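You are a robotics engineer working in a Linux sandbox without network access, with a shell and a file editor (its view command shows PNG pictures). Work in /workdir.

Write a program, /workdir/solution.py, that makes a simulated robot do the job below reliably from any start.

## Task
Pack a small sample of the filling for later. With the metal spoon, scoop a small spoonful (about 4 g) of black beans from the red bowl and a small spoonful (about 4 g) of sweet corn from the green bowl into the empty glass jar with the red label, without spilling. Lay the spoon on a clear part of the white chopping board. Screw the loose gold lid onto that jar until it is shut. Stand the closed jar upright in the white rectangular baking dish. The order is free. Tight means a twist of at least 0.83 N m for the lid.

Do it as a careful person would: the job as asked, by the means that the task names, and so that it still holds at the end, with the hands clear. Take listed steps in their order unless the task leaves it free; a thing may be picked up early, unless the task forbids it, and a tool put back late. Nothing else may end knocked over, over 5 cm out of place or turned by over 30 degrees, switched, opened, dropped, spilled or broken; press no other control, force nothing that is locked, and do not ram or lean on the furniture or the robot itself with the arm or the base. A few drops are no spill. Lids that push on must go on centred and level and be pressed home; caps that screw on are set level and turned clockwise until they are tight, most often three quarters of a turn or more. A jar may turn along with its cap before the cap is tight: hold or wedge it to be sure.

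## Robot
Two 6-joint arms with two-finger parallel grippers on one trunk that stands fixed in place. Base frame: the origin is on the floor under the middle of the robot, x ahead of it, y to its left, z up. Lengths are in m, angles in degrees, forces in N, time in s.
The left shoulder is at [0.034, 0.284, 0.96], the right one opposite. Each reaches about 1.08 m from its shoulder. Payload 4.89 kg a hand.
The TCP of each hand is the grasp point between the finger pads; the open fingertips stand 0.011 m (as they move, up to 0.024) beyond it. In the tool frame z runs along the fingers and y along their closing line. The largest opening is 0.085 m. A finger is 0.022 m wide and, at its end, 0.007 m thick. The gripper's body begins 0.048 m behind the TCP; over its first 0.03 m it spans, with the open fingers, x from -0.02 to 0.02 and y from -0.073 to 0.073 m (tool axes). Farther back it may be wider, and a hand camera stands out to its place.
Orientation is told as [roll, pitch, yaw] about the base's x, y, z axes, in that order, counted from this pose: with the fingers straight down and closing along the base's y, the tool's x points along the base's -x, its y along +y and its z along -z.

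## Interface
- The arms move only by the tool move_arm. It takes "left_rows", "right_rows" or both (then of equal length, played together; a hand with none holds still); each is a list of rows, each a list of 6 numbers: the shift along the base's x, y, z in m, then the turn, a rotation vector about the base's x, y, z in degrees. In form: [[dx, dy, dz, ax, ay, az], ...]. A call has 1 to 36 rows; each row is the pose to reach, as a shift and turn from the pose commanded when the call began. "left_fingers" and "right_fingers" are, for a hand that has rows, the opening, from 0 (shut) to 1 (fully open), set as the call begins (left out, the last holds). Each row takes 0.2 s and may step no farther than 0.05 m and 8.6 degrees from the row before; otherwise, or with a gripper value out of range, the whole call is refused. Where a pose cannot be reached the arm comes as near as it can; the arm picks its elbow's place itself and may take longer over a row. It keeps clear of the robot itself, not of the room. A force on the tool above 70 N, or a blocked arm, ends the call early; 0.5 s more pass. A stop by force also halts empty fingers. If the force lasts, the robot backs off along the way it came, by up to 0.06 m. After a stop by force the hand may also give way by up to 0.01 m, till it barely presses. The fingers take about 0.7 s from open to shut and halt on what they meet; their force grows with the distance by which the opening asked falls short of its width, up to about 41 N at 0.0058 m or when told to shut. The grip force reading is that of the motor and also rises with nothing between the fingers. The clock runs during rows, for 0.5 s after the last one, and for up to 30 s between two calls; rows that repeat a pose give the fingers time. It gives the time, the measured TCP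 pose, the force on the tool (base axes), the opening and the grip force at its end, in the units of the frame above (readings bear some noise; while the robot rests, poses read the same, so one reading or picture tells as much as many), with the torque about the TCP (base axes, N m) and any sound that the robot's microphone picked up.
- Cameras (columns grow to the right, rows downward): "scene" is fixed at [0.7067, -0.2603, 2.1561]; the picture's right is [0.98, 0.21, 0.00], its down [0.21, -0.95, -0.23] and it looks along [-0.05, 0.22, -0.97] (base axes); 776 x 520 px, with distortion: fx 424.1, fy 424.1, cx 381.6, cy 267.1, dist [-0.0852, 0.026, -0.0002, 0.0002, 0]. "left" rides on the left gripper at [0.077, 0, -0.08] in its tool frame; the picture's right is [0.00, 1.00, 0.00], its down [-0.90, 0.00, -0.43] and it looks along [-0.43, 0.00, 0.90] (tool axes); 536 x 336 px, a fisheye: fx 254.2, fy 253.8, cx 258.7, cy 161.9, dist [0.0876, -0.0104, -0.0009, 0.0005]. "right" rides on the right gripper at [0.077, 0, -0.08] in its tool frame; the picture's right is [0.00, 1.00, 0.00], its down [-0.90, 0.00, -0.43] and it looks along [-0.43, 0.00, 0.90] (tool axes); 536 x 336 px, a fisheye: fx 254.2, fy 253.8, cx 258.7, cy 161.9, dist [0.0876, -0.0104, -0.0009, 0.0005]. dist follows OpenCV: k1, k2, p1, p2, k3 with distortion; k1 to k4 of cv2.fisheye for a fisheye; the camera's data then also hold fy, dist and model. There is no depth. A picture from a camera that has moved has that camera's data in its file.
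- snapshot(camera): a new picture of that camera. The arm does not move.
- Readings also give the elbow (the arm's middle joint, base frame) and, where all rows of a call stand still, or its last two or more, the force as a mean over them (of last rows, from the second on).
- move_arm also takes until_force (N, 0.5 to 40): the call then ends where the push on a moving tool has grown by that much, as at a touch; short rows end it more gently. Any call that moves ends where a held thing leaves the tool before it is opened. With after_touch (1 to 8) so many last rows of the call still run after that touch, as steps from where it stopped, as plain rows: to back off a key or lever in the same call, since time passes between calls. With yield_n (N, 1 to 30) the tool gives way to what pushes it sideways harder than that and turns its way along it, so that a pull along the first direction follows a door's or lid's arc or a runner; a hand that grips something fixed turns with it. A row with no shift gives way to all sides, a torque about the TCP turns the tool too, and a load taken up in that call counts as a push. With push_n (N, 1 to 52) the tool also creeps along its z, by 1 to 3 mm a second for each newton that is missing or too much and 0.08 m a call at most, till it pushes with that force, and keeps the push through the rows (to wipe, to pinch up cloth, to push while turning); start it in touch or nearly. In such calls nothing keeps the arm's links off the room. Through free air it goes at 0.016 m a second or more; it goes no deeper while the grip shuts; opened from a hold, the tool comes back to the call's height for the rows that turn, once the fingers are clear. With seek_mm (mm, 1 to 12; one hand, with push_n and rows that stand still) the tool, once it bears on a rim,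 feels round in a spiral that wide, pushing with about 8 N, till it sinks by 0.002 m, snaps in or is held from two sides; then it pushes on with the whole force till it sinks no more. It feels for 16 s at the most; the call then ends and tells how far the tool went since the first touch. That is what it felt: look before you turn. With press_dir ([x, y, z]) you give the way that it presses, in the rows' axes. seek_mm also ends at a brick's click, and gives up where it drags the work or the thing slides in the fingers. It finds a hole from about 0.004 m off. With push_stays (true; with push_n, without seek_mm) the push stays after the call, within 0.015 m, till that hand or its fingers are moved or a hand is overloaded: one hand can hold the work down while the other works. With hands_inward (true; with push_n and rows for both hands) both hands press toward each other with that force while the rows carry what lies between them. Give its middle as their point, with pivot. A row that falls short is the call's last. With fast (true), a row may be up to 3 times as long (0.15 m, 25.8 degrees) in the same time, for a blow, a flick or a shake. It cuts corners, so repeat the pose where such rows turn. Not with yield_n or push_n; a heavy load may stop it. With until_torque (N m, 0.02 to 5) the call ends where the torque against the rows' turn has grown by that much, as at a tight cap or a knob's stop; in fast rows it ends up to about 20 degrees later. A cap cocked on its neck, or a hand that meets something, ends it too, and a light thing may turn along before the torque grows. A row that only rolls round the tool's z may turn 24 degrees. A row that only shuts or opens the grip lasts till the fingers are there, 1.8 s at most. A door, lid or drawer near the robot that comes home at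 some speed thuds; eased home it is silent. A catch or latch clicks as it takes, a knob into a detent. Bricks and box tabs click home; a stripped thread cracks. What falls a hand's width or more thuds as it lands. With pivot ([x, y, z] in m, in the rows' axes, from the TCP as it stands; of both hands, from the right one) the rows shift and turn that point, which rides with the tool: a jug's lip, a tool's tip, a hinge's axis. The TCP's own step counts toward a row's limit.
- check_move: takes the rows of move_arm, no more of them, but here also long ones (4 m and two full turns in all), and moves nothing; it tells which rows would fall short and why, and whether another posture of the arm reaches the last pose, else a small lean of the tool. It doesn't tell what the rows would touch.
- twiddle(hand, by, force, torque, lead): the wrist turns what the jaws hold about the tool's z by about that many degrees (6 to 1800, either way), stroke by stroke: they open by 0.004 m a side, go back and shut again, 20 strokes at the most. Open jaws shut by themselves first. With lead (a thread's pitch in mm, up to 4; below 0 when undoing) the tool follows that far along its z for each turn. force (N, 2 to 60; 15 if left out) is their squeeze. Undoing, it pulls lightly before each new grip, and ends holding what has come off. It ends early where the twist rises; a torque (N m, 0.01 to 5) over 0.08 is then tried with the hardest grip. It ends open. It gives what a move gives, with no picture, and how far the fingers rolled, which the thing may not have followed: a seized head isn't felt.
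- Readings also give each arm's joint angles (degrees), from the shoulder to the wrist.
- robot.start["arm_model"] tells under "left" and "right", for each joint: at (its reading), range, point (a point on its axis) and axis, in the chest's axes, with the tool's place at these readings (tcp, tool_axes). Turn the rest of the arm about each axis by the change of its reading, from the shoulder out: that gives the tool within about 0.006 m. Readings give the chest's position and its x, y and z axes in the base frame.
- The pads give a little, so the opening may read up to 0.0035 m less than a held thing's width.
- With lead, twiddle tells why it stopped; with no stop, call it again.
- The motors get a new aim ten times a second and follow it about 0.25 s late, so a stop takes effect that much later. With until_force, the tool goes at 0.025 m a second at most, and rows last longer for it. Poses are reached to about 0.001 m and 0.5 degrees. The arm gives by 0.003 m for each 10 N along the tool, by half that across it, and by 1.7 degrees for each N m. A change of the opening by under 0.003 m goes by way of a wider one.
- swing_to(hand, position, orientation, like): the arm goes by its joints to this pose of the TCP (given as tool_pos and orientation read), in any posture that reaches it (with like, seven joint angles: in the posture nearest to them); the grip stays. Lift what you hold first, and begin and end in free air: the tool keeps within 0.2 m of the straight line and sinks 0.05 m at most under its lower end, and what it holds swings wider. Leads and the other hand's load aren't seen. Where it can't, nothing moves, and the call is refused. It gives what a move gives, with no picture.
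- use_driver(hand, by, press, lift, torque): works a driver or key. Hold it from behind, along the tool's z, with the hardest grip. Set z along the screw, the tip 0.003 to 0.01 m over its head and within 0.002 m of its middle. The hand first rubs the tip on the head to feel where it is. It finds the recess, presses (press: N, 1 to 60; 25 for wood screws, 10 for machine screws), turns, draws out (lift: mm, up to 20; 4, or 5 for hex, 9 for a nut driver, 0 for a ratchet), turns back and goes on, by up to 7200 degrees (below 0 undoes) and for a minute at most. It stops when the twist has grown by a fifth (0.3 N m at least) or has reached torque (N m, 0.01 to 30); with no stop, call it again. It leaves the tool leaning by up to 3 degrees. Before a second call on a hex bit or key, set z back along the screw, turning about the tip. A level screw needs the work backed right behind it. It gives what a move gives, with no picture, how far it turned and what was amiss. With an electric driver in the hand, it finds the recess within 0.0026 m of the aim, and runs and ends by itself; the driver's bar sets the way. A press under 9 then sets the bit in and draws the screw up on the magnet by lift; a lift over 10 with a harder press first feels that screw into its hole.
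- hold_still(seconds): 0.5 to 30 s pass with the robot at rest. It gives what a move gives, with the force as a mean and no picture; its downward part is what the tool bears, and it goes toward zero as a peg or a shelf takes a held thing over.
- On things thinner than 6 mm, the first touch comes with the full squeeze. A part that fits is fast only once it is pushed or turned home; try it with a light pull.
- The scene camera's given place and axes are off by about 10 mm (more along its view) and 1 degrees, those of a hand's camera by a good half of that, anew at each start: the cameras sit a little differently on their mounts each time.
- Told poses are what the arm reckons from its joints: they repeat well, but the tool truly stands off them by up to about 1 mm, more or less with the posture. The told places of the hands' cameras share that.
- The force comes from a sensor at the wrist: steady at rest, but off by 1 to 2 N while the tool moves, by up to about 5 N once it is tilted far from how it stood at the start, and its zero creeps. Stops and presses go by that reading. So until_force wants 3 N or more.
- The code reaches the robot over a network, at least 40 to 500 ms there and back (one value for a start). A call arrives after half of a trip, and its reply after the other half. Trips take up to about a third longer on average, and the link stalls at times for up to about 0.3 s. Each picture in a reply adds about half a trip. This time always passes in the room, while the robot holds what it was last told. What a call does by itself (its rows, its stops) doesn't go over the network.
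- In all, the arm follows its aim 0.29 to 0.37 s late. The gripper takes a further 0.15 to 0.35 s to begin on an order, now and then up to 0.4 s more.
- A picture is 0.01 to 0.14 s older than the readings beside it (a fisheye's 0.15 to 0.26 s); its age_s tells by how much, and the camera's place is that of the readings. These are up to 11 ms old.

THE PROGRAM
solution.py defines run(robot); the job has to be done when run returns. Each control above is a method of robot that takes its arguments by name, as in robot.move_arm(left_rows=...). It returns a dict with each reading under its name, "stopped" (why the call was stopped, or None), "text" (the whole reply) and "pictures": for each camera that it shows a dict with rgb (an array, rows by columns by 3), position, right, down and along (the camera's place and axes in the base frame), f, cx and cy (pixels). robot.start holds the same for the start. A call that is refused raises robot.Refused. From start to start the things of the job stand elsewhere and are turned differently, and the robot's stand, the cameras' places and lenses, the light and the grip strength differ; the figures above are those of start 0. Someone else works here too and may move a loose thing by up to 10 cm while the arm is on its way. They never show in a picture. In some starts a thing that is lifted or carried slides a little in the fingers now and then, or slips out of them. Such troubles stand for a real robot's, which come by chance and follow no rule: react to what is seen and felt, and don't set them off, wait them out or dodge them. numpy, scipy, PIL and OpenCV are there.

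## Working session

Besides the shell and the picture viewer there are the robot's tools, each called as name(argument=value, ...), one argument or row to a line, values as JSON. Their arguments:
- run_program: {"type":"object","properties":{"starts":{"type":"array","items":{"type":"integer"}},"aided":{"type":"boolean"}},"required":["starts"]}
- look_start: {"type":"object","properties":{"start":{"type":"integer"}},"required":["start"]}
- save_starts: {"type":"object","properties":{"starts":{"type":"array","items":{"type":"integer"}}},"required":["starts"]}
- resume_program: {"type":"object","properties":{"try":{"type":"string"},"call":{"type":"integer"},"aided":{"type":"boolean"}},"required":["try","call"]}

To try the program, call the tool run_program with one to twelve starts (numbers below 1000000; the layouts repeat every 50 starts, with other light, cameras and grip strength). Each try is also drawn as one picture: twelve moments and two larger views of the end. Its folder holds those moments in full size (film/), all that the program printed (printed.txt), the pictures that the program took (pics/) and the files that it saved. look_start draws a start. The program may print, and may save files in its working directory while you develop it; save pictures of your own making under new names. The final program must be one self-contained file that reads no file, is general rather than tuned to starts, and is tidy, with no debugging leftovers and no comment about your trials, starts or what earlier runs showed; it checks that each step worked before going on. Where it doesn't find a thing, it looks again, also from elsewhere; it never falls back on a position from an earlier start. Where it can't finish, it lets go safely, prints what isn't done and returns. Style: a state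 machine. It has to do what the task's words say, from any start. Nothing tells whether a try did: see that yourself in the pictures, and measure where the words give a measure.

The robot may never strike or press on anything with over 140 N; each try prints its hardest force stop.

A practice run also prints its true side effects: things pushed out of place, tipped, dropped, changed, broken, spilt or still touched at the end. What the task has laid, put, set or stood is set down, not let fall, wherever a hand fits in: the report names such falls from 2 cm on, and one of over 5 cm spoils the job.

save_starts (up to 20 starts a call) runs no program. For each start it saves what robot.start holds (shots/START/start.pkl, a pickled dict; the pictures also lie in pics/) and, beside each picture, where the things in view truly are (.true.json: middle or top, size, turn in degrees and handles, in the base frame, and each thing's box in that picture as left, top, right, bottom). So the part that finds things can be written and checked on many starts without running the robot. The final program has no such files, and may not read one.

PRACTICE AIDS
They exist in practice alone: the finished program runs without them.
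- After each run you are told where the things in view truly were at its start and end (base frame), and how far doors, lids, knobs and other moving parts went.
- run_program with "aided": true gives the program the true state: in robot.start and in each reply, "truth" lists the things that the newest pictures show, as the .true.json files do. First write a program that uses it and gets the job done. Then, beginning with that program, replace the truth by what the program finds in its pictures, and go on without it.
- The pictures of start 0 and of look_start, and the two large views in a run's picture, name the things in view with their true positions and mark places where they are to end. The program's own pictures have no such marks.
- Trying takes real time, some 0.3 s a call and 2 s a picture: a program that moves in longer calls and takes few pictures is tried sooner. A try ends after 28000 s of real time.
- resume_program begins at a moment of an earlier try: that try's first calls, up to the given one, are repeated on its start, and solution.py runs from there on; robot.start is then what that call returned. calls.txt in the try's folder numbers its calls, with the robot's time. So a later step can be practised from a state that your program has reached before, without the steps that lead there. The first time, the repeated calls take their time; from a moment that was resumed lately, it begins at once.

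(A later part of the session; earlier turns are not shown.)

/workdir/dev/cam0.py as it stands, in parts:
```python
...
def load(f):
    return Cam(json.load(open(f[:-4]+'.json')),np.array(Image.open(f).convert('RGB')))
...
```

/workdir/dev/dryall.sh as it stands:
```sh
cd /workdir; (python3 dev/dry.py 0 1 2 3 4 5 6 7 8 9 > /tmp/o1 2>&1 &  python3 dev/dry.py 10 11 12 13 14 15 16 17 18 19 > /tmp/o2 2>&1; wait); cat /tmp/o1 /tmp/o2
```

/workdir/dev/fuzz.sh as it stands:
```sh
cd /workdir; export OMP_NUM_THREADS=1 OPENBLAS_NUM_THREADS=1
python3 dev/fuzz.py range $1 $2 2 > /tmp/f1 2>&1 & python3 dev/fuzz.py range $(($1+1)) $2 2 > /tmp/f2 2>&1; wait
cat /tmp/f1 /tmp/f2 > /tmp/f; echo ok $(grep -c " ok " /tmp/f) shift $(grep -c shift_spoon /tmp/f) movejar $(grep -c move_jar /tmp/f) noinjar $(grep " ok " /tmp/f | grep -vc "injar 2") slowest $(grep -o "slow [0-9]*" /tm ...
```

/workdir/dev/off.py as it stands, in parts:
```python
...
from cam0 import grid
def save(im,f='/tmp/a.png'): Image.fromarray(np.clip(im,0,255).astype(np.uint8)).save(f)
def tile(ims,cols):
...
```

```bash
cd /workdir; sed -n 361,720p dev/parts/40_job.py
```

```text
            load, moved = self.inspect(bowl)
            excess = bowl.given + load - SPOONFUL
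            if load > 0.2 and abs(excess - 0.1) < 0.8 + 0.08 * attempt and arm.gap > FLATWISE:
                self.spoonful = True
                return self.pour
            bowl.depth = float(np.clip(bowl.depth - 0.0007 * np.clip(excess, -4, 4), -0.004, 0.016))
            if (excess > 0 or arm.askew) and moved < 0.015 and arm.gap > FLATWISE:
                self.run_course(bowl, yaw, emptying(bowl, arm.winding(arm.pose)), STEADY)
                spoon.level_only = False
        raise Trouble(f"no spoonful of the right size comes out of the {bowl.name}")

    def pour(self):
        """Tip the spoon into the jar's mouth until it is seen to be empty, and see what has arrived."""
        bowl, jar, spoon, arm = self.to_scoop[0], self.room.jar, self.room.spoon, self.right
        yaw = self.take_station(self.pour_stations(arm.winding(arm.pose)))
        if yaw is None:
            return self.move_jar
        load, moved = self.inspect(jar)
        if moved > 0.015 or not self.still_fits(jar, yaw, pouring(jar)):
            return self.pour
        for _ in range(2):
            self.run_course(jar, yaw, pouring(jar), GENTLE, STEADY)
            left_over, moved = self.inspect(jar)
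            if left_over < 0.4 or moved > 0.015:
                break
        bowl.poured += max(load - left_over, 0.0)
        bowl.given = bowl.poured
        spoon.level_only = self.spoonful = False
        ways = [[pose] for distance, offside in ((0.13, 22), (0.15, 10))
                for pose in self.left.viewpoints(jar.place + jar.height * UP, distance, 90, offside)]
        with contextlib.suppress(OutOfReach):
            self.left.go(self.left.best(ways, need=0.01, beside=arm.balls()[0])[0])
            bowl.given = np.sqrt(bowl.poured * mass_in(jar, self.left.look(), bowl.filling))
        if bowl.given > SPOONFUL - 1.1:
            self.done.add(STEPS[0] if bowl is self.room.beans else STEPS[1])
            self.to_scoop.pop(0)
        return self.next_step()

    def spoon_lay_way(self, places):
        """The best of these places (pose, margin) for the spoon, and the right hand's way to lay it there."""
        options = [(rest, margin, pitch) for rest, margin in places for pitch in (14, 22, 30)]
        ways = [laying(self.right.hold, rest, pitch) for rest, _, pitch in options]
        for k in self.right.ranked([way[:2] + [raised(way[-1], 0.02)] for way in ways],
                                   [0.0003 * pitch - min(margin, 0.03) for _, margin, pitch in options],
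                                   need=0.015, laden=False, gap=0.04):
            return options[k][0], ways[k]
        raise OutOfReach("no clear place for the spoon is within reach")

    def release_spoon(self, rest, way):
        self.right.follow([raised(way[1], 0.008)], STEADY)
        self.right.follow(way[1:], (0.005, 4.0), until_force=8)
        self.right.let_go(0.04, 0.05)
        self.room.spoon.rest = rest

    def lay_spoon(self):
        """Lay the spoon where the board is bare, and see that it lies there."""
        board, spoon, arm = self.room.board, self.room.spoon, self.right
        view = self.view_from(self.left, board.place, 0.4, 58)
        self.sight(board, [view])
        self.left.rest()
        places = sorted(clear_places(board, view), key=lambda place: apart(spot(place[0]), arm.base) - 10 * place[1])
        rest, way = self.spoon_lay_way(places[:150])
        arm.go(way[0])
        swept = arm.balls([*way, drawn_back(way[-1], 0.05)]).reshape(-1, 4)
        views = [self.view_from(self.left, board.place, 0.4, 58, swept), arm.look()]
        if self.sight(board, views[:1]) > 0.01:
            return self.lay_spoon
        self.refit(views)
        if arm.askew:
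            return self.pass_back
        self.release_spoon(*self.spoon_lay_way([(rest, 0.0)]))
        arm.grip(WIDEST_GAP)
        if self.sight(spoon, [self.left.look(), self.view_from(arm, spoon.place, 0.24, 65)]) > 0.02:
            return self.pick_spoon
        self.done.add("spoon on the board")
        return self.next_step()

    # -- the jar

    def side_grips(self, place, dip, roll=180):
        """Ways in which a hand closes in on the side of a jar at this place; unrolled, its camera is on top."""
        grips = [shifted(jar_grip(yaw, dip, roll), place) for yaw in range(-180, 180, 10)]
        return [[drawn_back(grip, distance) for distance in (JAR_BACK, 0.055, 0.025, 0.0)] for grip in grips]

    def seize_jar(self, arm, way):
        """Close in on the jar by this way, steering by the hand's camera, and grip it."""
        jar, before = self.room.jar, self.room.jar.place
        arm.go(way[0], gap=WIDEST_GAP)
        for pose in (way[1], way[-1]):
            (ahead, aside, _), facing, score = close_up(jar, arm.look())
            if score < 0.55 or abs(ahead) > 0.015 or abs(aside) > 0.01:
                raise Lost(jar, "is not in front of the hand")
            jar.rest = shifted(jar.rest, facing @ (0.4 * ahead, aside, 0.0))
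            arm.follow([shifted(pose, jar.place - before)], (0.012, 4.0))
        arm.grip(0.0)
        if not jar.girth < arm.gap < 0.08:
            raise Lost(jar, "is not between the fingers")
        arm.take(jar)

    def jar_ways(self, start, hold, places):
        """Ways for the jar, held like this, to these places, each ending: over it, down, back; and their penalties."""
        ways, penalties = [], []
        for (k, place), turn in itertools.product(enumerate(places), range(-170, 171, 10)):
            down = frame(place, attitude(bearing((start @ hold)[:3, 0]) + turn)) @ np.linalg.inv(hold)
            above = raised(down, Dish.height + 0.02)
            across = between([raised(start, above[2, 3] - start[2, 3]), above], [0, 1], np.linspace(0, 1, 10))
            ways.append([*across, down, drawn_back(down, JAR_BACK)])
            penalties.append(0.001 * k + 3e-5 * abs(turn))
        return ways, penalties

    def take_jar(self, places, dips):
        """Take the jar with a free hand, so that it can be stood at one of these places; gives that arm."""
        jar = self.room.jar
        for dip, arm in itertools.product(dips, (arm for arm in self.arms if not arm.held)):
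            for grip in arm.usable(self.side_grips(jar.place, dip), ignore=(jar,), gap=WIDEST_GAP, need=0.006,
                                   beside=arm.fixed_beside()):
                onward, _ = self.jar_ways(grip[-1], np.linalg.inv(grip[-1]) @ jar.pose, places)
                if any(arm.leeway(way[-3:], ignore=(jar,), gap=0.075).min() > 0.008
                       and arm.leeway(way, ignore=(jar,), gap=0.075).min() > 0.008 and arm.continuous(way) for way in onward):
                    arm.partner.rest()
                    self.seize_jar(arm, grip)
                    arm.follow([raised(arm.pose, 0.015)], GENTLE)
                    return arm
        raise OutOfReach("no hand can carry the jar")

    def stand_jar(self, arm):
        """Lower the jar straight down until it stands, let go, and see where it stands."""
        jar = self.room.jar
        self.lower(arm, jar.place[2] - self.room.ground(jar, jar.place))
        self.sight(jar, [self.view_from(arm, jar.place + 0.1 * UP, 0.3, 50)])

    def suits_jar(self, place):
        """Whether the next step can be done with the jar at this place."""
        if "spoon on the board" in self.done:
            return bool(self.jar_holds(place))
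        with self.room.jar.supposed_at(place):
            return any(self.pour_stations(self.right.winding(self.right.pose), 3) if self.spoonful else self.scoop_stations(3))

    def move_jar(self):
        """Stand the jar on the nearest free place at which the next step can be done."""
        jar = self.room.jar
        if self.right.held and not jar.carrier:
            self.right.rest()
        places = list(itertools.islice(filter(self.suits_jar, self.free_places(jar, 0.075)), 0, 16, 2))
        try:
            arm = jar.carrier or self.take_jar(places, (20, 35, 50))
        except OutOfReach:
            if not self.right.held or self.right.held.level_only:
                raise
            self.put_aside(self.right)
            arm = self.take_jar(places, (20, 35, 50))
        ways = arm.usable(*self.jar_ways(arm.pose, arm.hold, places), laden=False)
        arm.go_to_any([raised(way[-2], 0.02 + 0.05 * arm.sagging) for way in ways], STEADY)
        self.stand_jar(arm)
        return self.next_step()

    # -- the lid

    def jar_holds(self, place, fetching=()):
        """Ways to hold a jar at this place with the left hand, clear of the right one as it fetches and turns the lid."""
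        jar, capper = self.room.jar, self.right
        turning = [over_jar(place, yaw, -0.01) for yaw in range(60, 301, 30)]
        if not capper.ranked([turning + [over_jar(place, 270, 0.03)]], ignore=(jar,), need=0.012, laden=False):
            return []
        swept = np.concatenate([capper.balls(turning, gap=0.069, laden=False) - (0, 0, 0, 0.012),
                                *(capper.balls([pose], gap=LID_GAP, laden=False) for pose in fetching)]).reshape(-1, 4)
        ways = self.side_grips(place, 20)
        return self.left.usable(ways, need=0.003, gap=WIDEST_GAP, laden=False, ignore=(jar,), beside=swept)

    def hold_jar(self):
        """The left hand holds the jar still; if it would then be in the way, the lid is fetched first."""
        jar, lid = self.room.jar, self.room.lid
        ways, how = self.jar_holds(jar.place), (self.right, lid, LID_GRASPS, LID_GAP)
        if not ways:
            return self.move_jar
        if self.lid_turn is None and not lid.carrier:
            ways = self.can_pick(*how) and self.jar_holds(jar.place, self.pick_way(*how))
        if not ways:
            return self.pick_lid
        if lid.carrier:
            self.right.rest()
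        self.seize_jar(self.left, ways[0])
        self.left.grounded = True
        return self.next_step()

    def pick_lid(self):
        """Take the lid; the left hand lets the jar go meanwhile if it is in the way."""
        how = self.right, self.room.lid, LID_GRASPS, LID_GAP
        if self.left.held and not self.can_pick(*how):
            self.left.let_go(WIDEST_GAP, JAR_BACK)
            self.left.rest()
        if not self.can_pick(*how):
            return self.move_jar
        self.pick(*how, (0.055, 0.066))
        return self.next_step()

    def set_lid(self):
        """Set the lid on the neck, press it level, and turn it until the thread has it."""
        arm, jar, lid = self.right, self.room.jar, self.room.lid
        arm.go(over_jar(jar.place, 270, 0.03), STEADY)
        on_rim = frame(jar.place + jar.height * UP, lid.pose[:3, :3])
        for width in (5, 10):
            arm.follow(arm.carrying([raised(on_rim, 0.006)]), GENTLE)
            arm.follow(arm.carrying([raised(on_rim, -0.015)]), CREEP, until_force=5)
            arm.send(arm.pose[None], push_n=15, seek_mm=width)
            seated = SEATED < on_rim[2, 3] - lid.place[2] < 2 * CLOSED
            if seated:
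                break
            arm.follow([raised(arm.pose, 0.012)], GENTLE)
        if not seated:
            return self.retake_lid
        arm.grounded, self.lid_turn = True, 0.0
        while self.lid_turn < 180 and not arm.follow(arm.carrying([lid.pose @ frame(axes=attitude(-45))]), (0.01, 8.0),
                                                     push_n=6, until_torque=0.5):
            self.lid_turn += 45
        self.left.hold = np.linalg.inv(self.left.pose) @ shifted(jar.pose, (lid.place - jar.place) * (1, 1, 0))
        arm.part_with_held()
        lid.rest = None
        return self.tighten if self.lid_turn >= 135 else self.undo_lid

    def tighten(self):
        """Turn the lid on, stroke by stroke, until the twist has risen far enough."""
        arm, jar = self.right, self.room.jar
        grasp = over_jar(jar.place, 180, -CLOSED)
        arm.grip(WIDEST_GAP)
        if np.linalg.norm(spot(arm.pose) - spot(grasp)) > 0.008:
            arm.go(raised(grasp, 0.04))
        arm.follow([grasp], (0.008, 8.0))
        arm.follow([grasp], CREEP)
        reply = self.link.call("twiddle", hand=arm.name, by=720, force=40, torque=TIGHT, lead=3)
        self.lid_turn += abs(reply.get("fingers rolled", 0.0))
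        if "asked" not in (reply["stopped"] or ""):
            raise Trouble("the lid does not come tight")
        if self.lid_turn < 170:
            return self.undo_lid
        self.done.add("lid tight")
        arm.let_go(WIDEST_GAP, 0.04)
        arm.rest()
        self.left.let_go(WIDEST_GAP, JAR_BACK)
        return self.grip_jar

    def undo_lid(self):
        """Turn a lid that has jammed on the thread off again."""
        arm, lid = self.right, self.room.lid
        self.link.call("twiddle", hand=arm.name, by=-720, force=40, lead=-3)
        if arm.gap > 0.066:
            raise Trouble("the lid does not come off")
        lid.rest, self.lid_turn = frame(spot(arm.pose) - LID_PICK * UP), None
        arm.take(lid)
        return self.retake_lid

    def retake_lid(self):
        """The lid does not go on as the two are held: let go of both, so as to take them anew."""
        self.right.follow([raised(self.right.pose, 0.03)], GENTLE)
        self.put_aside(self.right)
        self.left.let_go(WIDEST_GAP, JAR_BACK)
        raise Lost(self.room.jar, "does not take the lid")

    # -- the dish

    def dish_places(self):
        offsets = sorted(itertools.product((0, -0.04, 0.04), (0, -0.02, 0.02)), key=np.linalg.norm)
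        return placed(self.room.dish.pose, [(x, y, Dish.floor) for x, y in offsets])

    def see_dish(self, arms, beside=None):
        """Look at the dish with the first of these arms that can; tells how far it has moved."""
        for arm in arms:
            with contextlib.suppress(OutOfReach):
                return self.sight(self.room.dish, [self.view_from(arm, self.room.dish.place, 0.4, 58, beside)])
        return 0.0

    def grip_jar(self):
        """Take the jar so that the hand will clear the dish's rim."""
        self.see_dish(self.arms)
        self.take_jar(self.dish_places(), (35, 27, 45))
        return self.carry_jar

    def carry_jar(self):
        """Stand the jar in the dish, and see that it stands there."""
        jar, arm = self.room.jar, self.room.jar.carrier
        ways = arm.usable(*self.jar_ways(arm.pose, arm.hold, self.dish_places()), laden=False)
        way = ways[arm.go_to_any([raised(way[-3], 0.05 * arm.sagging) for way in ways], STEADY)]
        if self.see_dish([arm.partner], arm.balls(way[-3:]).reshape(-1, 4)) > 0.01:
            arm.partner.rest()
            return self.carry_jar
        self.stand_jar(arm)
        if jar.place[2] < self.room.counter + Dish.floor / 2:
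            return self.grip_jar
        self.done.add("jar in the dish")
        with contextlib.suppress(OutOfReach):
            arm.rest()
        return None

    # -- setbacks

    def put_aside(self, arm):
        """Set down what the hand holds, on the nearest free part of the counter."""
        thing = arm.held
        if thing is self.room.spoon and arm is self.right and not self.shifting and arm.askew:
            self.pass_back()
            arm = self.left
        if thing is not self.room.spoon:
            places = itertools.islice(self.free_places(thing, 0.06), 40)
            self.set_down(arm, [frame(place, attitude(thing.yaw + turn)) for place in places for turn in (0, -45, 45)])
        elif self.shifting or arm is self.left:
            self.set_down(arm, [rest @ thing.lie for rest in self.spoon_rests()])
        else:
            rest, way = self.spoon_lay_way([(rest, 0.0) for rest in self.spoon_rests()])
            arm.go(way[0], STEADY)
            self.release_spoon(rest, way)

    def recover(self):
        """Let go of what stands, back off, and find what has gone astray."""
        jar = self.room.jar
        if isinstance(self.trouble, Lost):
            self.astray.add(self.trouble.thing)
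        for arm in (self.right, self.left):
            arm.shunned.append(arm.aimed)
            with contextlib.suppress(OutOfReach):
                if arm.sagging and self.room.footroom(jar.place, (jar,)) > jar.radius:
                    self.astray.add(jar)
                    self.lower(arm, jar.place[2] - self.room.counter)
                elif arm.held and not arm.grounded:
                    if arm.cramped or arm.sagging:
                        arm.follow([raised(arm.pose, 0.04)], GENTLE)
                elif arm.held is not jar:
                    arm.stand_clear()
        if self.lid_turn is not None:
            self.room.lid.rest = None
        while self.astray:
            if not self.search(self.astray.pop()):
                return self.give_up
        return self.next_step()

    def give_up(self):
        """Put down what the hands hold and tell what is left to do."""
        for arm in (self.right, self.left):
            with contextlib.suppress(Trouble):
                if arm.held and not arm.grounded:
                    self.put_aside(arm)
            with contextlib.suppress(Trouble):
                if arm.held and not arm.grounded:
                    self.lower(arm, arm.held.place[2] - self.room.counter)
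                arm.stand_clear()
        print("Not done:", ", ".join(step for step in STEPS if step not in self.done))
        return None


def run(robot):
    job = Job(robot)
    job.run(job.survey)
```

```bash
cd /workdir; timeout 550 sh dev/dryall.sh | cut -c1-170
```

```text
0 survey 116 | pick_spoo 25 | pass_spoo 51 | scoop 67 | pour 63 | scoop 46 | pour 88 | lay_spoon 87 | hold_jar 36 | pick_lid 26 | set_lid 79 | tighten 45 | grip_jar 68 | 
1 survey 116 | pick_spoo 39 | pass_spoo 61 | scoop 60 | pour 62 | scoop 46 | pour 72 | lay_spoon 90 | hold_jar 34 | pick_lid 26 | set_lid 81 | tighten 46 | grip_jar 65 | 
2 survey 117 | pick_spoo 53 | pass_spoo 82 | scoop 62 | pour 70 | scoop 46 | pour 84 | lay_spoon 84 | hold_jar 34 | pick_lid 26 | set_lid 79 | tighten 48 | grip_jar 65 | 
3 survey 118 | pick_spoo 57 | pass_spoo 80 | scoop 75 | pour 62 | scoop 46 | pour 82 | lay_spoon 85 | hold_jar 33 | pick_lid 25 | set_lid 79 | tighten 48 | grip_jar 66 | 
4 survey 117 | pick_spoo 28 | pass_spoo 52 | scoop 78 | pour 63 | scoop 46 | pour 81 | lay_spoon 79 | hold_jar 41 | pick_lid 26 | set_lid 80 | tighten 46 | grip_jar 56 | 
5 survey 117 | pick_spoo 26 | pass_spoo 50 | scoop 63 | pour 72 | scoop 46 | pour 90 | lay_spoon 80 | hold_jar 33 | pick_lid 25 | set_lid 79 | tighten 48 | grip_jar 63 | 
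6 survey 115 | pick_spoo 42 | pass_spoo 65 | scoop 63 | pour 61 | scoop 48 | pour 68 | lay_spoon 89 | hold_jar 33 | pick_lid 26 | set_lid 79 | tighten 51 | grip_jar 67 | 
7 survey 114 | pick_spoo 31 | pass_spoo 53 | scoop 68 | pour 76 | scoop 51 | pour 65 | lay_spoon 88 | hold_jar 35 | pick_lid 32 | set_lid 70 | tighten 42 | grip_jar 69 | 
8 survey 113 | pick_spoo 25 | pass_spoo 46 | scoop 121 | pour 94 | scoop 100 | pour 102 | lay_spoon 110 | hold_jar 34 | pick_lid 27 | set_lid 79 | tighten 46 | grip_jar 6
9 survey 116 | pick_spoo 43 | pass_spoo 66 | scoop 69 | pour 61 | scoop 46 | pour 83 | lay_spoon 86 | hold_jar 37 | pick_lid 27 | set_lid 78 | tighten 49 | grip_jar 66 | 
10 survey 113 | pick_spoo 57 | pass_spoo 81 | scoop 69 | pour 66 | scoop 47 | pour 79 | lay_spoon 89 | hold_jar 0 | move_jar 103(3s) | hold_jar 34 | pick_lid 28 | set_lid
11 survey 115 | pick_spoo 26 | pass_spoo 46 | scoop 61 | pour 64 | scoop 44 | pour 86 | lay_spoon 86 | hold_jar 34 | pick_lid 26 | set_lid 79 | tighten 48 | grip_jar 64 |
12 survey 116 | pick_spoo 46 | pass_spoo 68 | scoop 66 | pour 72 | scoop 44 | pour 71 | lay_spoon 83 | hold_jar 35 | pick_lid 25 | set_lid 78 | tighten 45 | grip_jar 65 |
13 survey 120 | pick_spoo 26 | pass_spoo 48 | scoop 70 | pour 65 | scoop 52 | pour 76 | lay_spoon 88 | hold_jar 35 | pick_lid 26 | set_lid 79 | tighten 46 | grip_jar 63 |
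14 survey 112 | pick_spoo 29 | pass_spoo 51 | scoop 61 | pour 75 | scoop 45 | pour 94 | lay_spoon 88 | hold_jar 36 | pick_lid 28 | set_lid 87 | tighten 44 | grip_jar 67 |
15 survey 117 | pick_spoo 27 | pass_spoo 48 | scoop 67 | pour 67 | scoop 45 | pour 85 | lay_spoon 83 | hold_jar 36 | pick_lid 26 | set_lid 78 | tighten 48 | grip_jar 65 |
16 survey 115 | pick_spoo 43 | pass_spoo 66 | scoop 63 | pour 74 | scoop 47 | pour 77 | lay_spoon 85 | hold_jar 35 | pick_lid 26 | set_lid 79 | tighten 46 | grip_jar 62 |
17 survey 117 | pick_spoo 46 | pass_spoo 69 | scoop 64 | pour 74 | scoop 53 | pour 61 | lay_spoon 81 | hold_jar 43 | pick_lid 26 | set_lid 87 | tighten 42 | grip_jar 59 |
18 survey 117 | pick_spoo 41 | pass_spoo 63 | scoop 65 | pour 70 | scoop 46 | pour 85 | lay_spoon 80 | hold_jar 34 | pick_lid 26 | set_lid 79 | tighten 48 | grip_jar 63 |
19 survey 118 | pick_spoo 24 | pass_spoo 46 | scoop 67 | pour 60 | scoop 45 | pour 89 | lay_spoon 86 | hold_jar 0 | move_jar 105 | hold_jar 35 | pick_lid 28 | set_lid 81 
```

```bash
cd /workdir; timeout 560 sh dev/fuzz.sh 3000 3060; cat dev/build.py; cat dev/logger.py
```

```text
ok 59 shift 0 movejar 9 noinjar 0 slowest slow 20
3012 FAIL move_jar: no hand can carry the jar | moved beans | injar 0 slow 1 | spoon 0.59 0.56 beans 0.76 0.42 corn 0.72 -0.06 jar 0.62 0.15 lid 0.60 -0.25 dish 0.97 0.28
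"""build.py [final] [extra=file] [resume=dir:state[:n]] [stop=state]"""
import sys,glob,pickle
opt=dict(a.split('=',1) if '=' in a else (a,1) for a in sys.argv[1:])
src=''.join(open(f).read().rstrip()+'\n\n\n' for f in sorted(glob.glob('/workdir/dev/parts/*.py'))).rstrip()+'\n'
if 'final' not in opt:
    if 'extra' in opt: src+='\n\n'+open(opt['extra']).read()
    src+=open('/workdir/dev/logger.py').read()
    if 'stop' in opt: src+='STOP_AT=%r\n'%opt['stop']
    if 'resume' in opt:
        d,state,*n=opt['resume'].split(':'); log=pickle.load(open(glob.glob('/workdir/'+d+'/**/log.pkl',recursive=True)[0],'rb'))
        s=[e for e in log['events'] if e['state']==state][int(n[0]) if n else 0]; s['arm_model']=log.get('arm_model')
        src+='RESUME=%r\n'%pickle.dumps(s); print('resume',d,'call',s['calls'])
open('/workdir/solution.py','w').write(src); compile(src,'solution.py','exec')


# ---- development logging
import pickle, traceback, functools
LOG={'views':[],'events':[]}; TAG=['']; CTX={}
NAMES={'bean bowl':'bean bowl','corn bowl':'corn bowl','sauce jar':'jar','lid':'lid','spoon':'spoon','chopping board':'board','dish':'dish'}
np.set_printoptions(suppress=True,precision=4,linewidth=200)
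_LOGF=open('log.txt','w'); _TRACE=open('trace.txt','w'); say=print
def print(*a,**k): say(*a,**k,file=_LOGF,flush=True)
def now(): return CTX['job'].link.readings['t']
def true_of(thing):
    for t in CTX['job'].link.readings.get('truth') or []:
        if NAMES.get(t['name'])==thing.name and (thing.name!='board' or 'top' in t): return t
_vinit=View.__init__
def _vlog(self,picture,hand,err,balls):
    _vinit(self,picture,hand,err,balls)
    e=dict(hand=hand,err=np.array(err),balls=balls.astype(np.float32),origin=self.told_origin,sum=int(self.rgb.sum()),tag=TAG[0])
    job=CTX.get('job')
    if job and hasattr(job,'arms'):
        for A in job.arms: e[A.name]=dict(pose=A.pose,gap=A.gap,hold=A.hold,held=A.held.name if A.held else None)
        r=job.link.readings; e['t']=r['t']; e['truth']=r.get('truth')
        e['belief']={t.name:t.pose for t in job.room.things if t.rest is not None}; e['counter']=job.room.counter
        for A in job.arms:
            t=A.held and true_of(A.held)
            if t and A.name==hand: print('  %.0f held %s off %s tilt %s gap %.4f'%(r['t'],A.held.name,((t['centre']-placed(A.held.pose,[(0,0,A.held.height/2)])[0])@A.held.pose[:3,:3]*1000).round(1),t.get('tilt'),A.gap))
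    LOG['views'].append(e); self.entry=e; self.index=len(LOG['views'])-1
View.__init__=_vlog
_climb=climb
def climb(*a,**k):
    r=_climb(*a,**k); CTX.setdefault('scores',[]).append(r[1]); return r
def wrapm(name,after=None,before=None):
    f=getattr(Job,name)
    @functools.wraps(f)
    def g(self,*a,**k):
        c=before(self,*a,**k) if before else None
        r=f(self,*a,**k)
        if after: after(self,r,c,*a,**k)
        return r
    setattr(Job,name,g)
wrapm('__init__',before=lambda self,robot: CTX.update(job=self))
def err_of(thing):
    t=true_of(thing)
    if not t: return ''
    return 'err %s'%((thing.place[:2]-np.array(t.get('centre') or t['top'])[:2])*1000).round(1)
_close_up=close_up
def close_up(jar,view):
    r=_close_up(jar,view); t=true_of(jar)
    print('  %.0f own view %d %.2f off %s'%(now(),view.index,r[2],(r[0]*1000).round(1)),'true off %s'%((t['centre']-jar.place)@r[1]*1000).round(1)[:2] if t else '')
    return r
def _loc(self,r,c,thing,views,*a,**k):
    sc=sorted(CTX['scores'],reverse=True)
    print('  %.0f locate %s %s views %s best %.2f rest %s'%(now(),thing.name,r,[v.index for v in views][-2:],sc[0] if sc else 0,' '.join('%.2f'%s for s in sc[1:4])), '%s %d %s lie %s'%(thing.place[:2].round(4),round(thing.yaw),err_of(thing),[k for k,l in enumerate(thing.lies) if l is thing.lie]) if r else '')
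wrapm('locate',_loc,lambda self,*a,**k: CTX.update(scores=[]))
def _refit(self,r,c,views):
    sp=self.room.spoon
    d=np.linalg.inv(c)@sp.pose
    for v in views: v.entry['spoon']=sp.pose
    t=true_of(sp)
    print('  %.0f refit %s %.2f views %s shift %s turn %s'%(now(),'roll %.0f'%sp.carrier.spoon_roll,max(CTX['scores']),[v.index for v in views],(spot(d)*1000).round(1),Rotation.from_matrix(d[:3,:3]).as_rotvec(True).round(1)), 'err %s'%((placed(sp.pose,[(0,0,sp.height/2)])[0]-t['centre'])*1000).round(1) if t else '')
wrapm('refit',_refit,lambda self,views: CTX.update(scores=[]) or self.room.spoon.pose)
_cal=calibrate
def calibrate(*a):
    r=_cal(*a); print('  calibrated z %.4f'%r[1],len(r[2]),(r[0]['left']*1000).round(1),(r[0]['right']*1000).round(1)); return r
def _insp(self,r,c,vessel):
    b=self.to_scoop[0]; LOG['views'][-2]['tag']='load %s %.4f'%(b.filling,b.depth); print('load %s %s depth %.4f -> %.2f g (%d)'%(vessel.name,b.filling,b.depth,r[0],(r[0]/4)**(2/3)*b.cover))
wrapm('inspect',_insp)
_mass_in=mass_in
def mass_in(jar,view,f):
    r=_mass_in(jar,view,f); view.entry['tag']='in jar'; print('load IN JAR %s %.2f g'%(f,r)); return r
def snapshot_state(job,state):
    return dict(state=state,calls=CTX.get('calls',0),counter=job.room.counter,rest=[t.rest for t in job.room.things],
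        arms=[(a.mount_error,a.held.name if a.held else None,a.hold,a.grounded) for a in job.arms],
        to_scoop=[b.name for b in job.to_scoop],done=set(job.done),bare=job.bare,lid_turn=job.lid_turn,spoonful=job.spoonful,shifting=job.shifting,extra=[{k:v for k,v in t.__dict__.items() if k in('lie','handled','level_only','depth','given','poured')} for t in job.room.things])
def restore(job,s):
    job.room.counter=s['counter']; by={t.name:t for t in job.room.things}
    for t,r in zip(job.room.things,s['rest']): t.rest=r
    for a,(e,h,hold,anch) in zip(job.arms,s['arms']):
        a.mount_error,a.hold,a.grounded=e,hold,anch
        if h: a.held=by[h]; by[h].carrier=a
    job.to_scoop=[by[n] for n in s['to_scoop']]; job.done=set(s['done'])
    job.shifting=s.get('shifting',False); job.bare,job.lid_turn,job.spoonful=s['bare'],s['lid_turn'],s['spoonful']
    for t,e in zip(job.room.things,s['extra']): t.__dict__.update(e)
for _n in [n for n in 'survey feel_counter pick_spoon shift_spoon pass_spoon pass_back scoop pour lay_spoon hold_jar pick_lid set_lid tighten undo_lid retake_lid carry_jar grip_jar move_jar right_jar finish recover give_up'.split() if hasattr(Job,n)]:
    def _b(self,*a,_n=_n,**k):
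        TAG[0]=_n; print('== %s t=%.0f call=%d'%(_n,now(),CTX.get('calls',0))); LOG['events'].append(snapshot_state(self,_n))
        if _n==globals().get('STOP_AT'): raise SystemExit
    wrapm(_n,before=_b)
_call=Link.call
def _lcall(self,control,**a):
    before=self.readings; r=_call(self,control,**a); CTX['calls']=CTX.get('calls',0)+1
    if any('sound' in k or 'heard' in k for k in r): print('  %.0f'%r['t'],{k:r[k] for k in r if 'sound' in k or 'heard' in k})
    if control=='move_arm' and not r.get('stopped') and 'push_n' not in a:
        for n in('left','right'):
            if n+'_rows' in a:
                miss=np.array(r[n+'_tool_pos'])-before[n+'_tool_pos']-np.array(a[n+'_rows'][-1][:3])
                if np.linalg.norm(miss)>0.003: print('  %.0f SHORT %s miss %s at %s %s q %s'%(r['t'],n,(miss*1000).round(),r[n+'_tool_pos'],r[n+'_orientation'],r[n+'_joint angles']),[l for l in r['text'].splitlines() if not l.startswith(('left_','right_','t:','chest'))])
    if control=='check_move':
        if 'short' in r['text'] or not CTX.get('chk'): CTX['chk']=1; print('  CHECK',r['text'][:300],list(r))
        return r
    if control!='snapshot':
        for n in('left','right'):
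            if n+'_rows' in a or a.get('hand')==n: say(CTX['calls'],'%.1f'%r['t'],TAG[0],n,len(a.get(n+'_rows',[])),'row',np.round(a.get(n+'_rows',[[0]])[-1],4),{k:v for k,v in a.items() if 'rows' not in k},'->',r[n+'_tool_pos'],r[n+'_orientation'],'F',r[n+'_force'],r[n+'_ft_torque'],'gap',r[n+'_finger_gap'],r[n+'_finger_force'],r.get('stopped') or '',file=_TRACE,flush=True)
    if control=='twiddle': print('  rolled',r.get('fingers rolled'),r.get('strokes'),'gaps',r['left_finger_gap'],r['right_finger_gap'])
    if 'push_n' in a: print('  push: lid at %.4f'%(CTX['job'].room.jar.place[2]+Jar.height-CTX['job'].room.lid.place[2]),r['right_force'],r['right_ft_torque'],((CTX['job'].room.lid.place-CTX['job'].room.jar.place)[:2]*1000).round(1))
    if r.get('stopped'): print('  %.0f stop [%s] %s'%(r['t'],control,r['stopped'][:70]),'L',np.array(r['left_tool_pos']),np.array(r['left_force']),'R',np.array(r['right_tool_pos']),np.array(r['right_force']))
    return r
Link.call=_lcall
_run=run
def run(robot):
    try:
        if globals().get('RESUME'):
            s=pickle.loads(RESUME); CTX['calls']=s['calls']
            robot.start.setdefault('arm_model',s['arm_model']); LOG['arm_model']=s['arm_model']
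            job=Job(robot); restore(job,s); job.run(getattr(job,s['state']))
        else:
            LOG['arm_model']=robot.start['arm_model']; _run(robot)
    except SystemExit: pass
    except Exception: print(traceback.format_exc(limit=-6)); say(traceback.format_exc(limit=-1)[-300:])
    finally:
        print('end t=%.0f'%now()); say(sorted(CTX['job'].done)); pickle.dump(LOG,open('log.pkl','wb'))
```

```bash
cd /workdir; python3 dev/build.py final; python3 -m pyflakes solution.py 2>&1 | head; awk 'length>125' solution.py | wc -l
```

```text
python3.13: No module named pyflakes
10
```

run_program(
  starts=[112,60],
)

```text
start 112: the program ran to its end; ended at 388 s after 142 calls; force stops 0; side effects: none; picture: runs/030_start112/film.png
truly, at the start (base frame, m): spoon middle [0.554, 0.508, 0.919], turned -72.0 degrees; bean bowl middle [0.629, 0.311, 0.947], turned -85.0 degrees; sauce jar middle [0.554, 0.035, 0.989], turned -101.0 degrees; corn bowl middle [0.648, -0.135, 0.946], turned 56.0 degrees; chopping board top [0.91, -0.27, 0.919], turned -88.0 degrees; dish top [0.825, 0.285, 0.916], turned -90.0 degrees; lid middle [0.55, -0.3, 0.917], turned -90.0 degrees
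truly, at the end (base frame, m): spoon middle [0.831, -0.229, 0.928], turned 78.0 degrees; bean bowl middle [0.629, 0.311, 0.947], turned -85.0 degrees; sauce jar middle [0.804, 0.245, 0.995], turned -81.0 degrees; corn bowl middle [0.648, -0.135, 0.946], turned 56.0 degrees; chopping board top [0.91, -0.27, 0.919], turned -88.0 degrees; dish top [0.825, 0.285, 0.916], turned -90.0 degrees; lid middle [0.804, 0.245, 1.071], turned 112.0 degrees; baking dish middle [0.825, 0.285, 0.94], turned -90.0 degrees; jalapeno piece middle [0.937, -0.19, 0.923], turned -90.0 degrees; chopping board middle [0.91, -0.25, 0.914], turned -88.0 degrees; lid middle [1.235, -0.015, 1.004], turned -102.0 degrees
truly, parts that move: top drawer unit drawer slides from 0 (shut) to 475 (open) mm: 0 at the start, 0 to 0 on the way, 0 at the end; second drawer unit drawer slides from 0 (shut) to 475 (open) mm: 0 at the start, 0 to 0 on the way, 0 at the end; dial turns from 0 (shut) to 355 (open) degrees: 0 at the start, 0 to 0 on the way, 0 at the end

start 60: the program ran to its end; ended at 493 s after 164 calls; force stops 0; side effects: none; picture: runs/030_start60/film.png
truly, at the start (base frame, m): spoon middle [0.657, 0.524, 0.919], turned -5.0 degrees; bean bowl middle [0.595, 0.359, 0.947], turned 6.0 degrees; sauce jar middle [0.646, 0.152, 0.989], turned 171.0 degrees; corn bowl middle [0.697, -0.122, 0.946], turned 11.0 degrees; chopping board top [0.96, -0.27, 0.919], turned -88.0 degrees; dish top [0.949, 0.213, 0.916], turned 66.0 degrees; lid middle [0.6, -0.3, 0.917], turned -90.0 degrees
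truly, at the end (base frame, m): spoon middle [0.879, -0.23, 0.928], turned 77.0 degrees; bean bowl middle [0.595, 0.359, 0.947], turned 6.0 degrees; sauce jar middle [0.931, 0.22, 0.995], turned -125.0 degrees; corn bowl middle [0.697, -0.122, 0.946], turned 11.0 degrees; chopping board top [0.96, -0.27, 0.919], turned -88.0 degrees; lid middle [0.931, 0.22, 1.071], turned 167.0 degrees; baking dish middle [0.949, 0.213, 0.94], turned 66.0 degrees; jalapeno piece middle [0.987, -0.19, 0.923], turned -90.0 degrees; jalapeno piece middle [0.978, -0.203, 0.921], turned -82.0 degrees; jalapeno piece middle [0.972, -0.207, 0.922], turned -92.0 degrees; jalapeno piece middle [0.987, -0.209, 0.924], turned -90.0 degrees; jalapeno piece middle [0.95, -0.228, 0.928], turned -99.0 degrees; jalapeno piece middle [0.958, -0.221, 0.922], turned -89.0 degrees; jalapeno piece middle [0.974, -0.226, 0.929], turned -86.0 degrees; jalapeno piece middle [0.968, -0.223, 0.923], turned -90.0 degrees; jalapeno piece middle [0.977, -0.22, 0.922], turned -90.0 degrees
truly, parts that move: top drawer unit drawer slides from 0 (shut) to 475 (open) mm: 0 at the start, 0 to 0 on the way, 0 at the end; dial turns from 0 (shut) to 355 (open) degrees: 0 at the start, 0 to 0 on the way, 0 at the end
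```

```bash
cd /workdir; ls runs | tail -5; for d in runs/030_*; do echo $d; cat $d/printed.txt; ls $d $d/pics | head -80; done; cp solution.py dev/fallback_030.py
```

```text
029_start117
029_start58
029_start64
030_start112
030_start60
runs/030_start112
runs/030_start112:
calls.txt
film
film.png
pics
printed.txt
solution.py

runs/030_start112/pics:
000_left.json
000_left.png
000_right.json
000_right.png
000_scene.json
000_scene.png
001_left.json
001_left.png
002_right.json
002_right.png
004_left.json
004_left.png
007_right.json
007_right.png
009_left.json
009_left.png
012_right.json
012_right.png
015_left.json
015_left.png
017_right.json
017_right.png
020_left.json
020_left.png
023_right.json
023_right.png
026_left.json
026_left.png
036_left.json
036_left.png
037_right.json
037_right.png
047_left.json
047_left.png
048_right.json
048_right.png
052_left.json
052_left.png
053_right.json
053_right.png
057_left.json
057_left.png
058_right.json
058_right.png
063_left.json
063_left.png
064_right.json
064_right.png
067_left.json
067_left.png
070_left.json
070_left.png
071_right.json
071_right.png
076_left.json
076_left.png
077_right.json
077_right.png
081_left.json
081_left.png
082_right.json
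082_right.png
087_left.json
087_left.png
088_right.json
088_right.png
090_left.json
090_left.png
093_left.json
093_left.png
098_left.json
runs/030_start60
runs/030_start60:
calls.txt
film
film.png
pics
printed.txt
solution.py

runs/030_start60/pics:
000_left.json
000_left.png
000_right.json
000_right.png
000_scene.json
000_scene.png
001_left.json
001_left.png
002_right.json
002_right.png
004_left.json
004_left.png
007_right.json
007_right.png
010_left.json
010_left.png
013_right.json
013_right.png
015_left.json
015_left.png
018_right.json
018_right.png
021_left.json
021_left.png
024_right.json
024_right.png
029_left.json
029_left.png
040_left.json
040_left.png
041_right.json
041_right.png
052_left.json
052_left.png
053_right.json
053_right.png
057_left.json
057_left.png
058_right.json
058_right.png
062_left.json
062_left.png
063_right.json
063_right.png
067_left.json
067_left.png
068_right.json
068_right.png
073_left.json
073_left.png
074_right.json
074_right.png
077_left.json
077_left.png
080_left.json
080_left.png
081_right.json
081_right.png
085_left.json
085_left.png
087_right.json
087_right.png
091_left.json
091_left.png
092_right.json
092_right.png
097_left.json
097_left.png
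098_right.json
098_right.png
100_left.json
```

View /workdir/runs/030_start112/film.png

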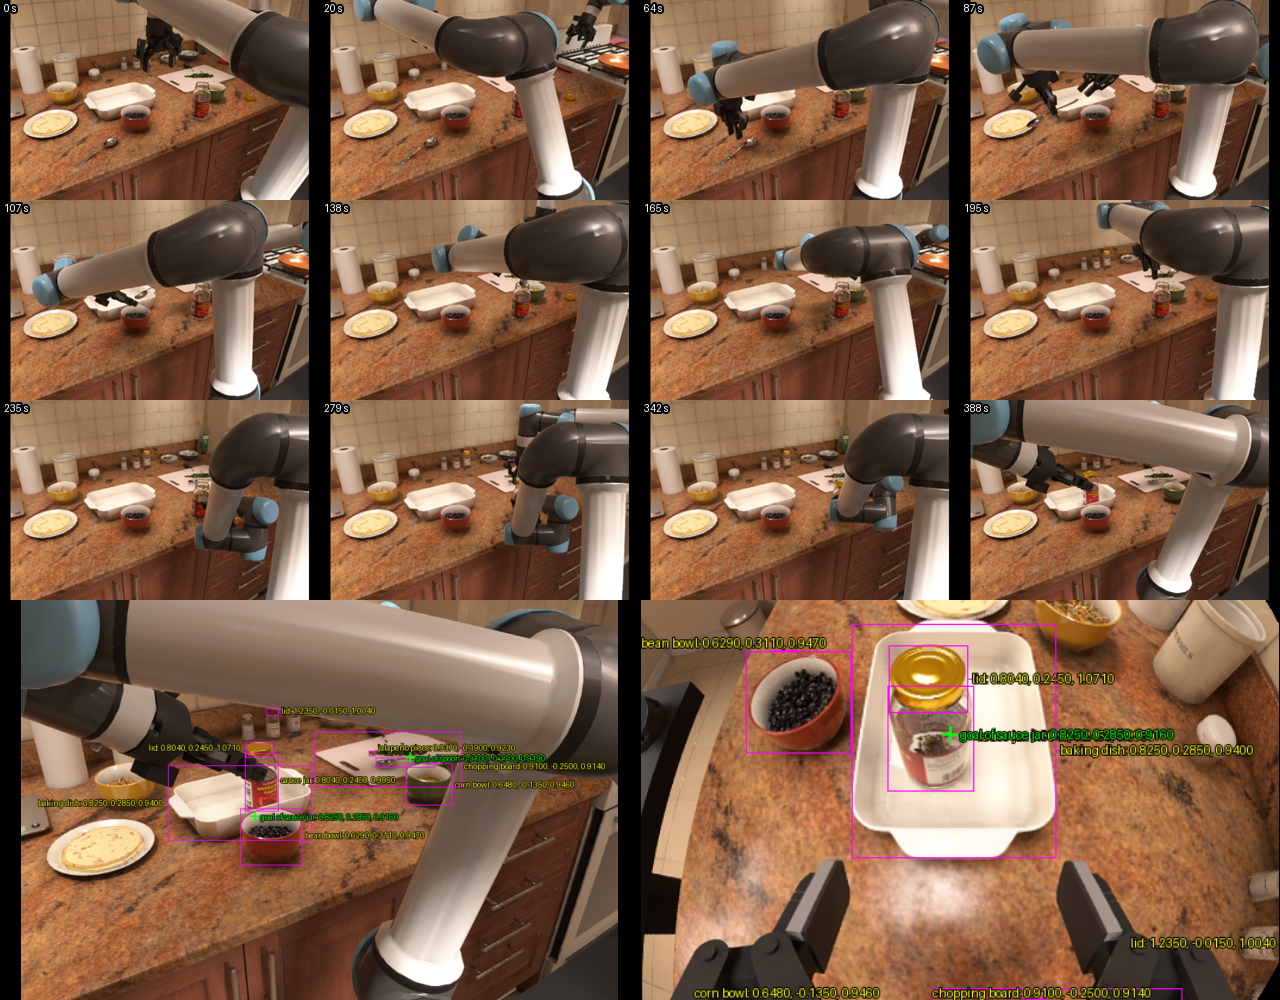

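```bash
cd /workdir; cat runs/030_start112/pics/067_left.json; head -30 runs/030_start112/calls.txt | cut -c1-200; tail -30 runs/030_start112/calls.txt | cut -c1-220; cat dev/loads.py
```

```text
{"position": [0.5512, 0.0348, 1.2177], "right": [-0.9667, 0.256, -0.0025], "down": [0.2462, 0.9324, 0.2643], "along": [0.07, 0.255, -0.9644], "f": 254.2, "cx": 258.7, "cy": 161.9, "fy": 253.8, "dist": [0.0876, -0.0104, -0.0009, 0.0005], "model": "fisheye", "age_s": 0.188}1 0.2 s snapshot
2 0.6 s snapshot
3 3.0 s move_arm
4 3.9 s snapshot
5 7.2 s move_arm
6 8.2 s snapshot
7 12.1 s move_arm
8 13.0 s snapshot
9 17.0 s move_arm
10 17.9 s snapshot
11 20.2 s move_arm
12 21.2 s snapshot
13 23.6 s move_arm
14 24.5 s snapshot
15 31.8 s move_arm
16 32.6 s snapshot
17 39.8 s move_arm
18 40.7 s snapshot
19 64.3 s move_arm
20 65.3 s snapshot
21 67.7 s move_arm
22 70.1 s move_arm
23 72.0 s move_arm
24 74.1 s move_arm
25 81.0 s move_arm
26 87.2 s move_arm
27 88.1 s snapshot
28 88.6 s snapshot
29 91.3 s move_arm
30 93.1 s move_arm
113 316.6 s move_arm
114 318.8 s move_arm
115 324.4 s move_arm
116 325.3 s snapshot
117 327.3 s move_arm
118 332.7 s move_arm
119 333.6 s snapshot
120 335.8 s move_arm
121 336.7 s snapshot
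122 339.3 s move_arm
123 341.8 s move_arm
124 343.6 s move_arm
125 345.7 s move_arm
126 347.5 s move_arm
127 349.2 s move_arm
128 351.0 s move_arm
129 352.8 s move_arm
130 354.5 s move_arm
131 356.3 s move_arm
132 358.1 s move_arm
133 359.9 s move_arm
134 364.6 s move_arm
135 365.5 s snapshot
136 370.2 s move_arm
137 374.2 s move_arm
138 375.8 s move_arm
139 377.9 s move_arm
140 383.1 s move_arm
141 384.0 s snapshot
142 387.4 s move_arm
import sys; sys.path.insert(0,'/workdir/dev')
exec(open('/workdir/dev/off.py').read())
ims=[]
for d in sys.argv[1:]:
    vs,log=loadrun(d)
    for v in vs:
        if v.hand=='left' and v.tag.startswith('load') and 'spoon' in v.log:
            P=v.log['spoon']; f=v.tag.split()[1]; ch,m=load_mask(P,v,f); im=v.sample(placed(P,ch.points(0.013)))[0].astype(np.uint8)
            im=cv2.resize(im,None,fx=1.5,fy=1.5); cs,_=cv2.findContours(cv2.resize(m.astype(np.uint8),None,fx=1.5,fy=1.5),cv2.RETR_LIST,cv2.CHAIN_APPROX_NONE); cv2.drawContours(im,cs,-1,(0,255,255),1)
            cv2.putText(im,'%s %.0f %d'%(d.split('start')[1],1000*float(v.tag.split()[2]),m.sum()/4),(2,14),0,0.5,(0,255,0),1); ims.append(im)
        if v.hand=='left' and v.tag=='in jar':
            ims.append(plane(v,spot(v.log['belief']['jar'])+0.008*UP,(1,0,0),(0,-1,0),158,218,0.00048))
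save(tile(ims,10))
```

```bash
cd /workdir; cat > dev/injar.py <<'E'
"""injar.py runs... : crops of the looks straight into the jar (works without a log)."""
import sys,glob,json,numpy as np,cv2
rows=[]
for d in sys.argv[1:]:
    ims=[]
    for f in sorted(glob.glob(d+'/pics/*_left.json')):
        c=json.load(open(f)); n=int(f.split('/')[-1][:3])
        if n<35 or c['along'][2]>-0.9 or not 1.185<c['position'][2]<1.23: continue
        A=np.array([c['right'],c['down'],c['along']])
        dl=A@np.array([0,0,-1.0])
        if abs(dl[0])>0.03 or not(0.03<abs(dl[1])<0.3): continue
        im=cv2.imread(f[:-4]+'png')
        x=np.cross(dl,[1,0,0]); x/=np.linalg.norm(x); y=np.cross(dl,x)
        g=np.linspace(-0.16,0.16,300); R=dl+g[None,:,None]*x+g[:,None,None]*y
        r=np.hypot(R[...,0],R[...,1])+1e-9; a=np.arctan2(r,R[...,2]); k=c['dist']
        s=a*(1+k[0]*a**2+k[1]*a**4+k[2]*a**6+k[3]*a**8)/r
        o=cv2.remap(im,(R[...,0]*s*c['f']+c['cx']).astype(np.float32),(R[...,1]*s*c['fy']+c['cy']).astype(np.float32),cv2.INTER_CUBIC)
        o=np.clip(o.astype(float)*min(2.0,230/np.percentile(o,97)),0,255).astype(np.uint8)
        cv2.putText(o,'%s #%d'%(d.split('start')[1],n),(3,16),0,0.55,(0,255,0),1); ims.append(o)
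    rows+=ims
n=4
while len(rows)%n: rows.append(np.zeros_like(rows[0]))
cv2.imwrite('/tmp/a.png',np.vstack([np.hstack(rows[i:i+n]) for i in range(0,len(rows),n)]))
E
python3 dev/injar.py runs/030_*
```

```text
(no output)
```

View /tmp/a.png

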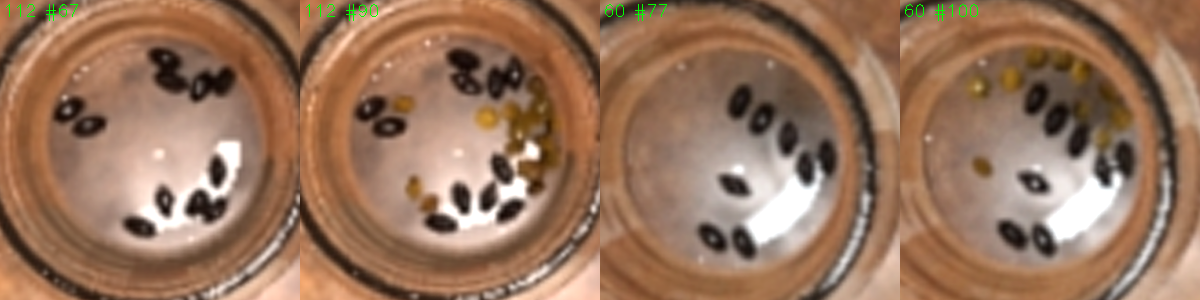

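```bash
cd /workdir; grep -l hold_still dev/*.py runs/*/solution.py 2>/dev/null | head; head -50 dev/x_probe.py; echo ------; cat dev/x_injar.py; echo -----; cat dev/x_corn.py; echo ----; cat dev/x_cheap.py; head -5 runs/029_start117/trace.txt; ls runs
```

```text
runs/002_start3/solution.py
def carry_jar(self):
    jar = self.room.jar; arm = jar.carrier
    *_, above, down = arm.best(*self.into_dish(arm.pose, arm.hold), laden=False)
    way = arm.route(above, arm.partner.balls()[0]); marks = paced(way, 0.025, 8)
    for pose in between(way, marks, np.arange(1, marks[-1] + 1)):
        arm.follow([pose], STEADY); arm.look(); print(spot(arm.pose), arm.gap, arm.reading('force'), arm.reading('ft_torque'))
    return None
Job.carry_jar=carry_jar
------
_pour=Job.pour
def pour(self):
    r=_pour(self)
    if not self.spoonful:
        TAG[0]='in jar'
        with contextlib.suppress(Trouble): self.view_from(self.left, self.room.jar.place + Jar.height * UP, 0.13, 90, 22)
    return r
Job.pour=pour
-----
_survey=Job.survey
def survey(self):
    _survey(self); self.to_scoop=[self.room.corn]
    return self.next_step()
Job.survey=survey
----
_survey=Job.survey
def survey(self):
    _survey(self); self.done|=set(STEPS[:2]); self.to_scoop=[]
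    return self.next_step()
Job.survey=survey
3 3.4 survey left 10 row [ 0.216   0.2842 -0.0382 -0.1    -0.1     0.0001] {} -> [0.5796, 0.42, 1.2299] [0.0, 0.2, 0.0] F [-0.1, 0.1, -0.4] [-0.03, -0.01, 0.04] gap 0.085 0.0 
5 6.7 survey right 8 row [ 0.1575 -0.205  -0.0383 -0.      0.      0.    ] {} -> [0.5799, -0.42, 1.2302] [0.1, 0.1, 0.0] F [-0.4, 0.0, -0.1] [0.0, -0.06, 0.0] gap 0.085 0.0 
7 11.2 survey left 14 row [  0.0404  -0.0599  -0.06   -23.357   23.357   87.7819] {} -> [0.6201, 0.3603, 1.1701] [0.0, 29.7, 90.2] F [0.3, -0.4, 0.9] [0.12, 0.05, -0.01] gap 0.085 0.0 
9 15.7 survey right 14 row [  0.0402   0.06    -0.0602  23.5131  23.5131 -87.7519] {} -> [0.6205, -0.3598, 1.1702] [0.1, 30.1, -90.1] F [-0.8, 0.0, 1.2] [-0.04, -0.06, -0.14] gap 0.085 0.1 
11 18.6 survey left 6 row [ 0.1599 -0.0402  0.04   -5.2597 -0.8459 19.8322] {} -> [0.7804, 0.3194, 1.2098] [0.3, 35.2, 109.8] F [0.3, -0.2, 0.3] [0.04, 0.01, -0.02] gap 0.085 0.0 
002_start3
003_start12
004_start17
005_start15
005_start17
006_start17
007_start17
008_start13
009_start17
010_start3
012_start50
012_start52
013_start51
013_start54
013_start55
013_start57
013_start58
013_start60
013_start62
013_start66
013_start68
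013_start69
014_start50
014_start51
015_start52
015_start53
016_start50
016_start60
017_start57
017_start58
017_start60
017_start63
018_start63
019_start0
020_start51
020_start52
021_start54
021_start55
021_start57
021_start63
022_start55
023_start105
023_start51
023_start53
023_start55
023_start56
023_start59
024_start58
024_start60
024_start61
024_start64
025_start110
025_start58
025_start64
025_start69
026_start58
026_start64
027_start50
028_start50
029_start112
029_start117
029_start58
029_start64
030_start112
030_start60
```

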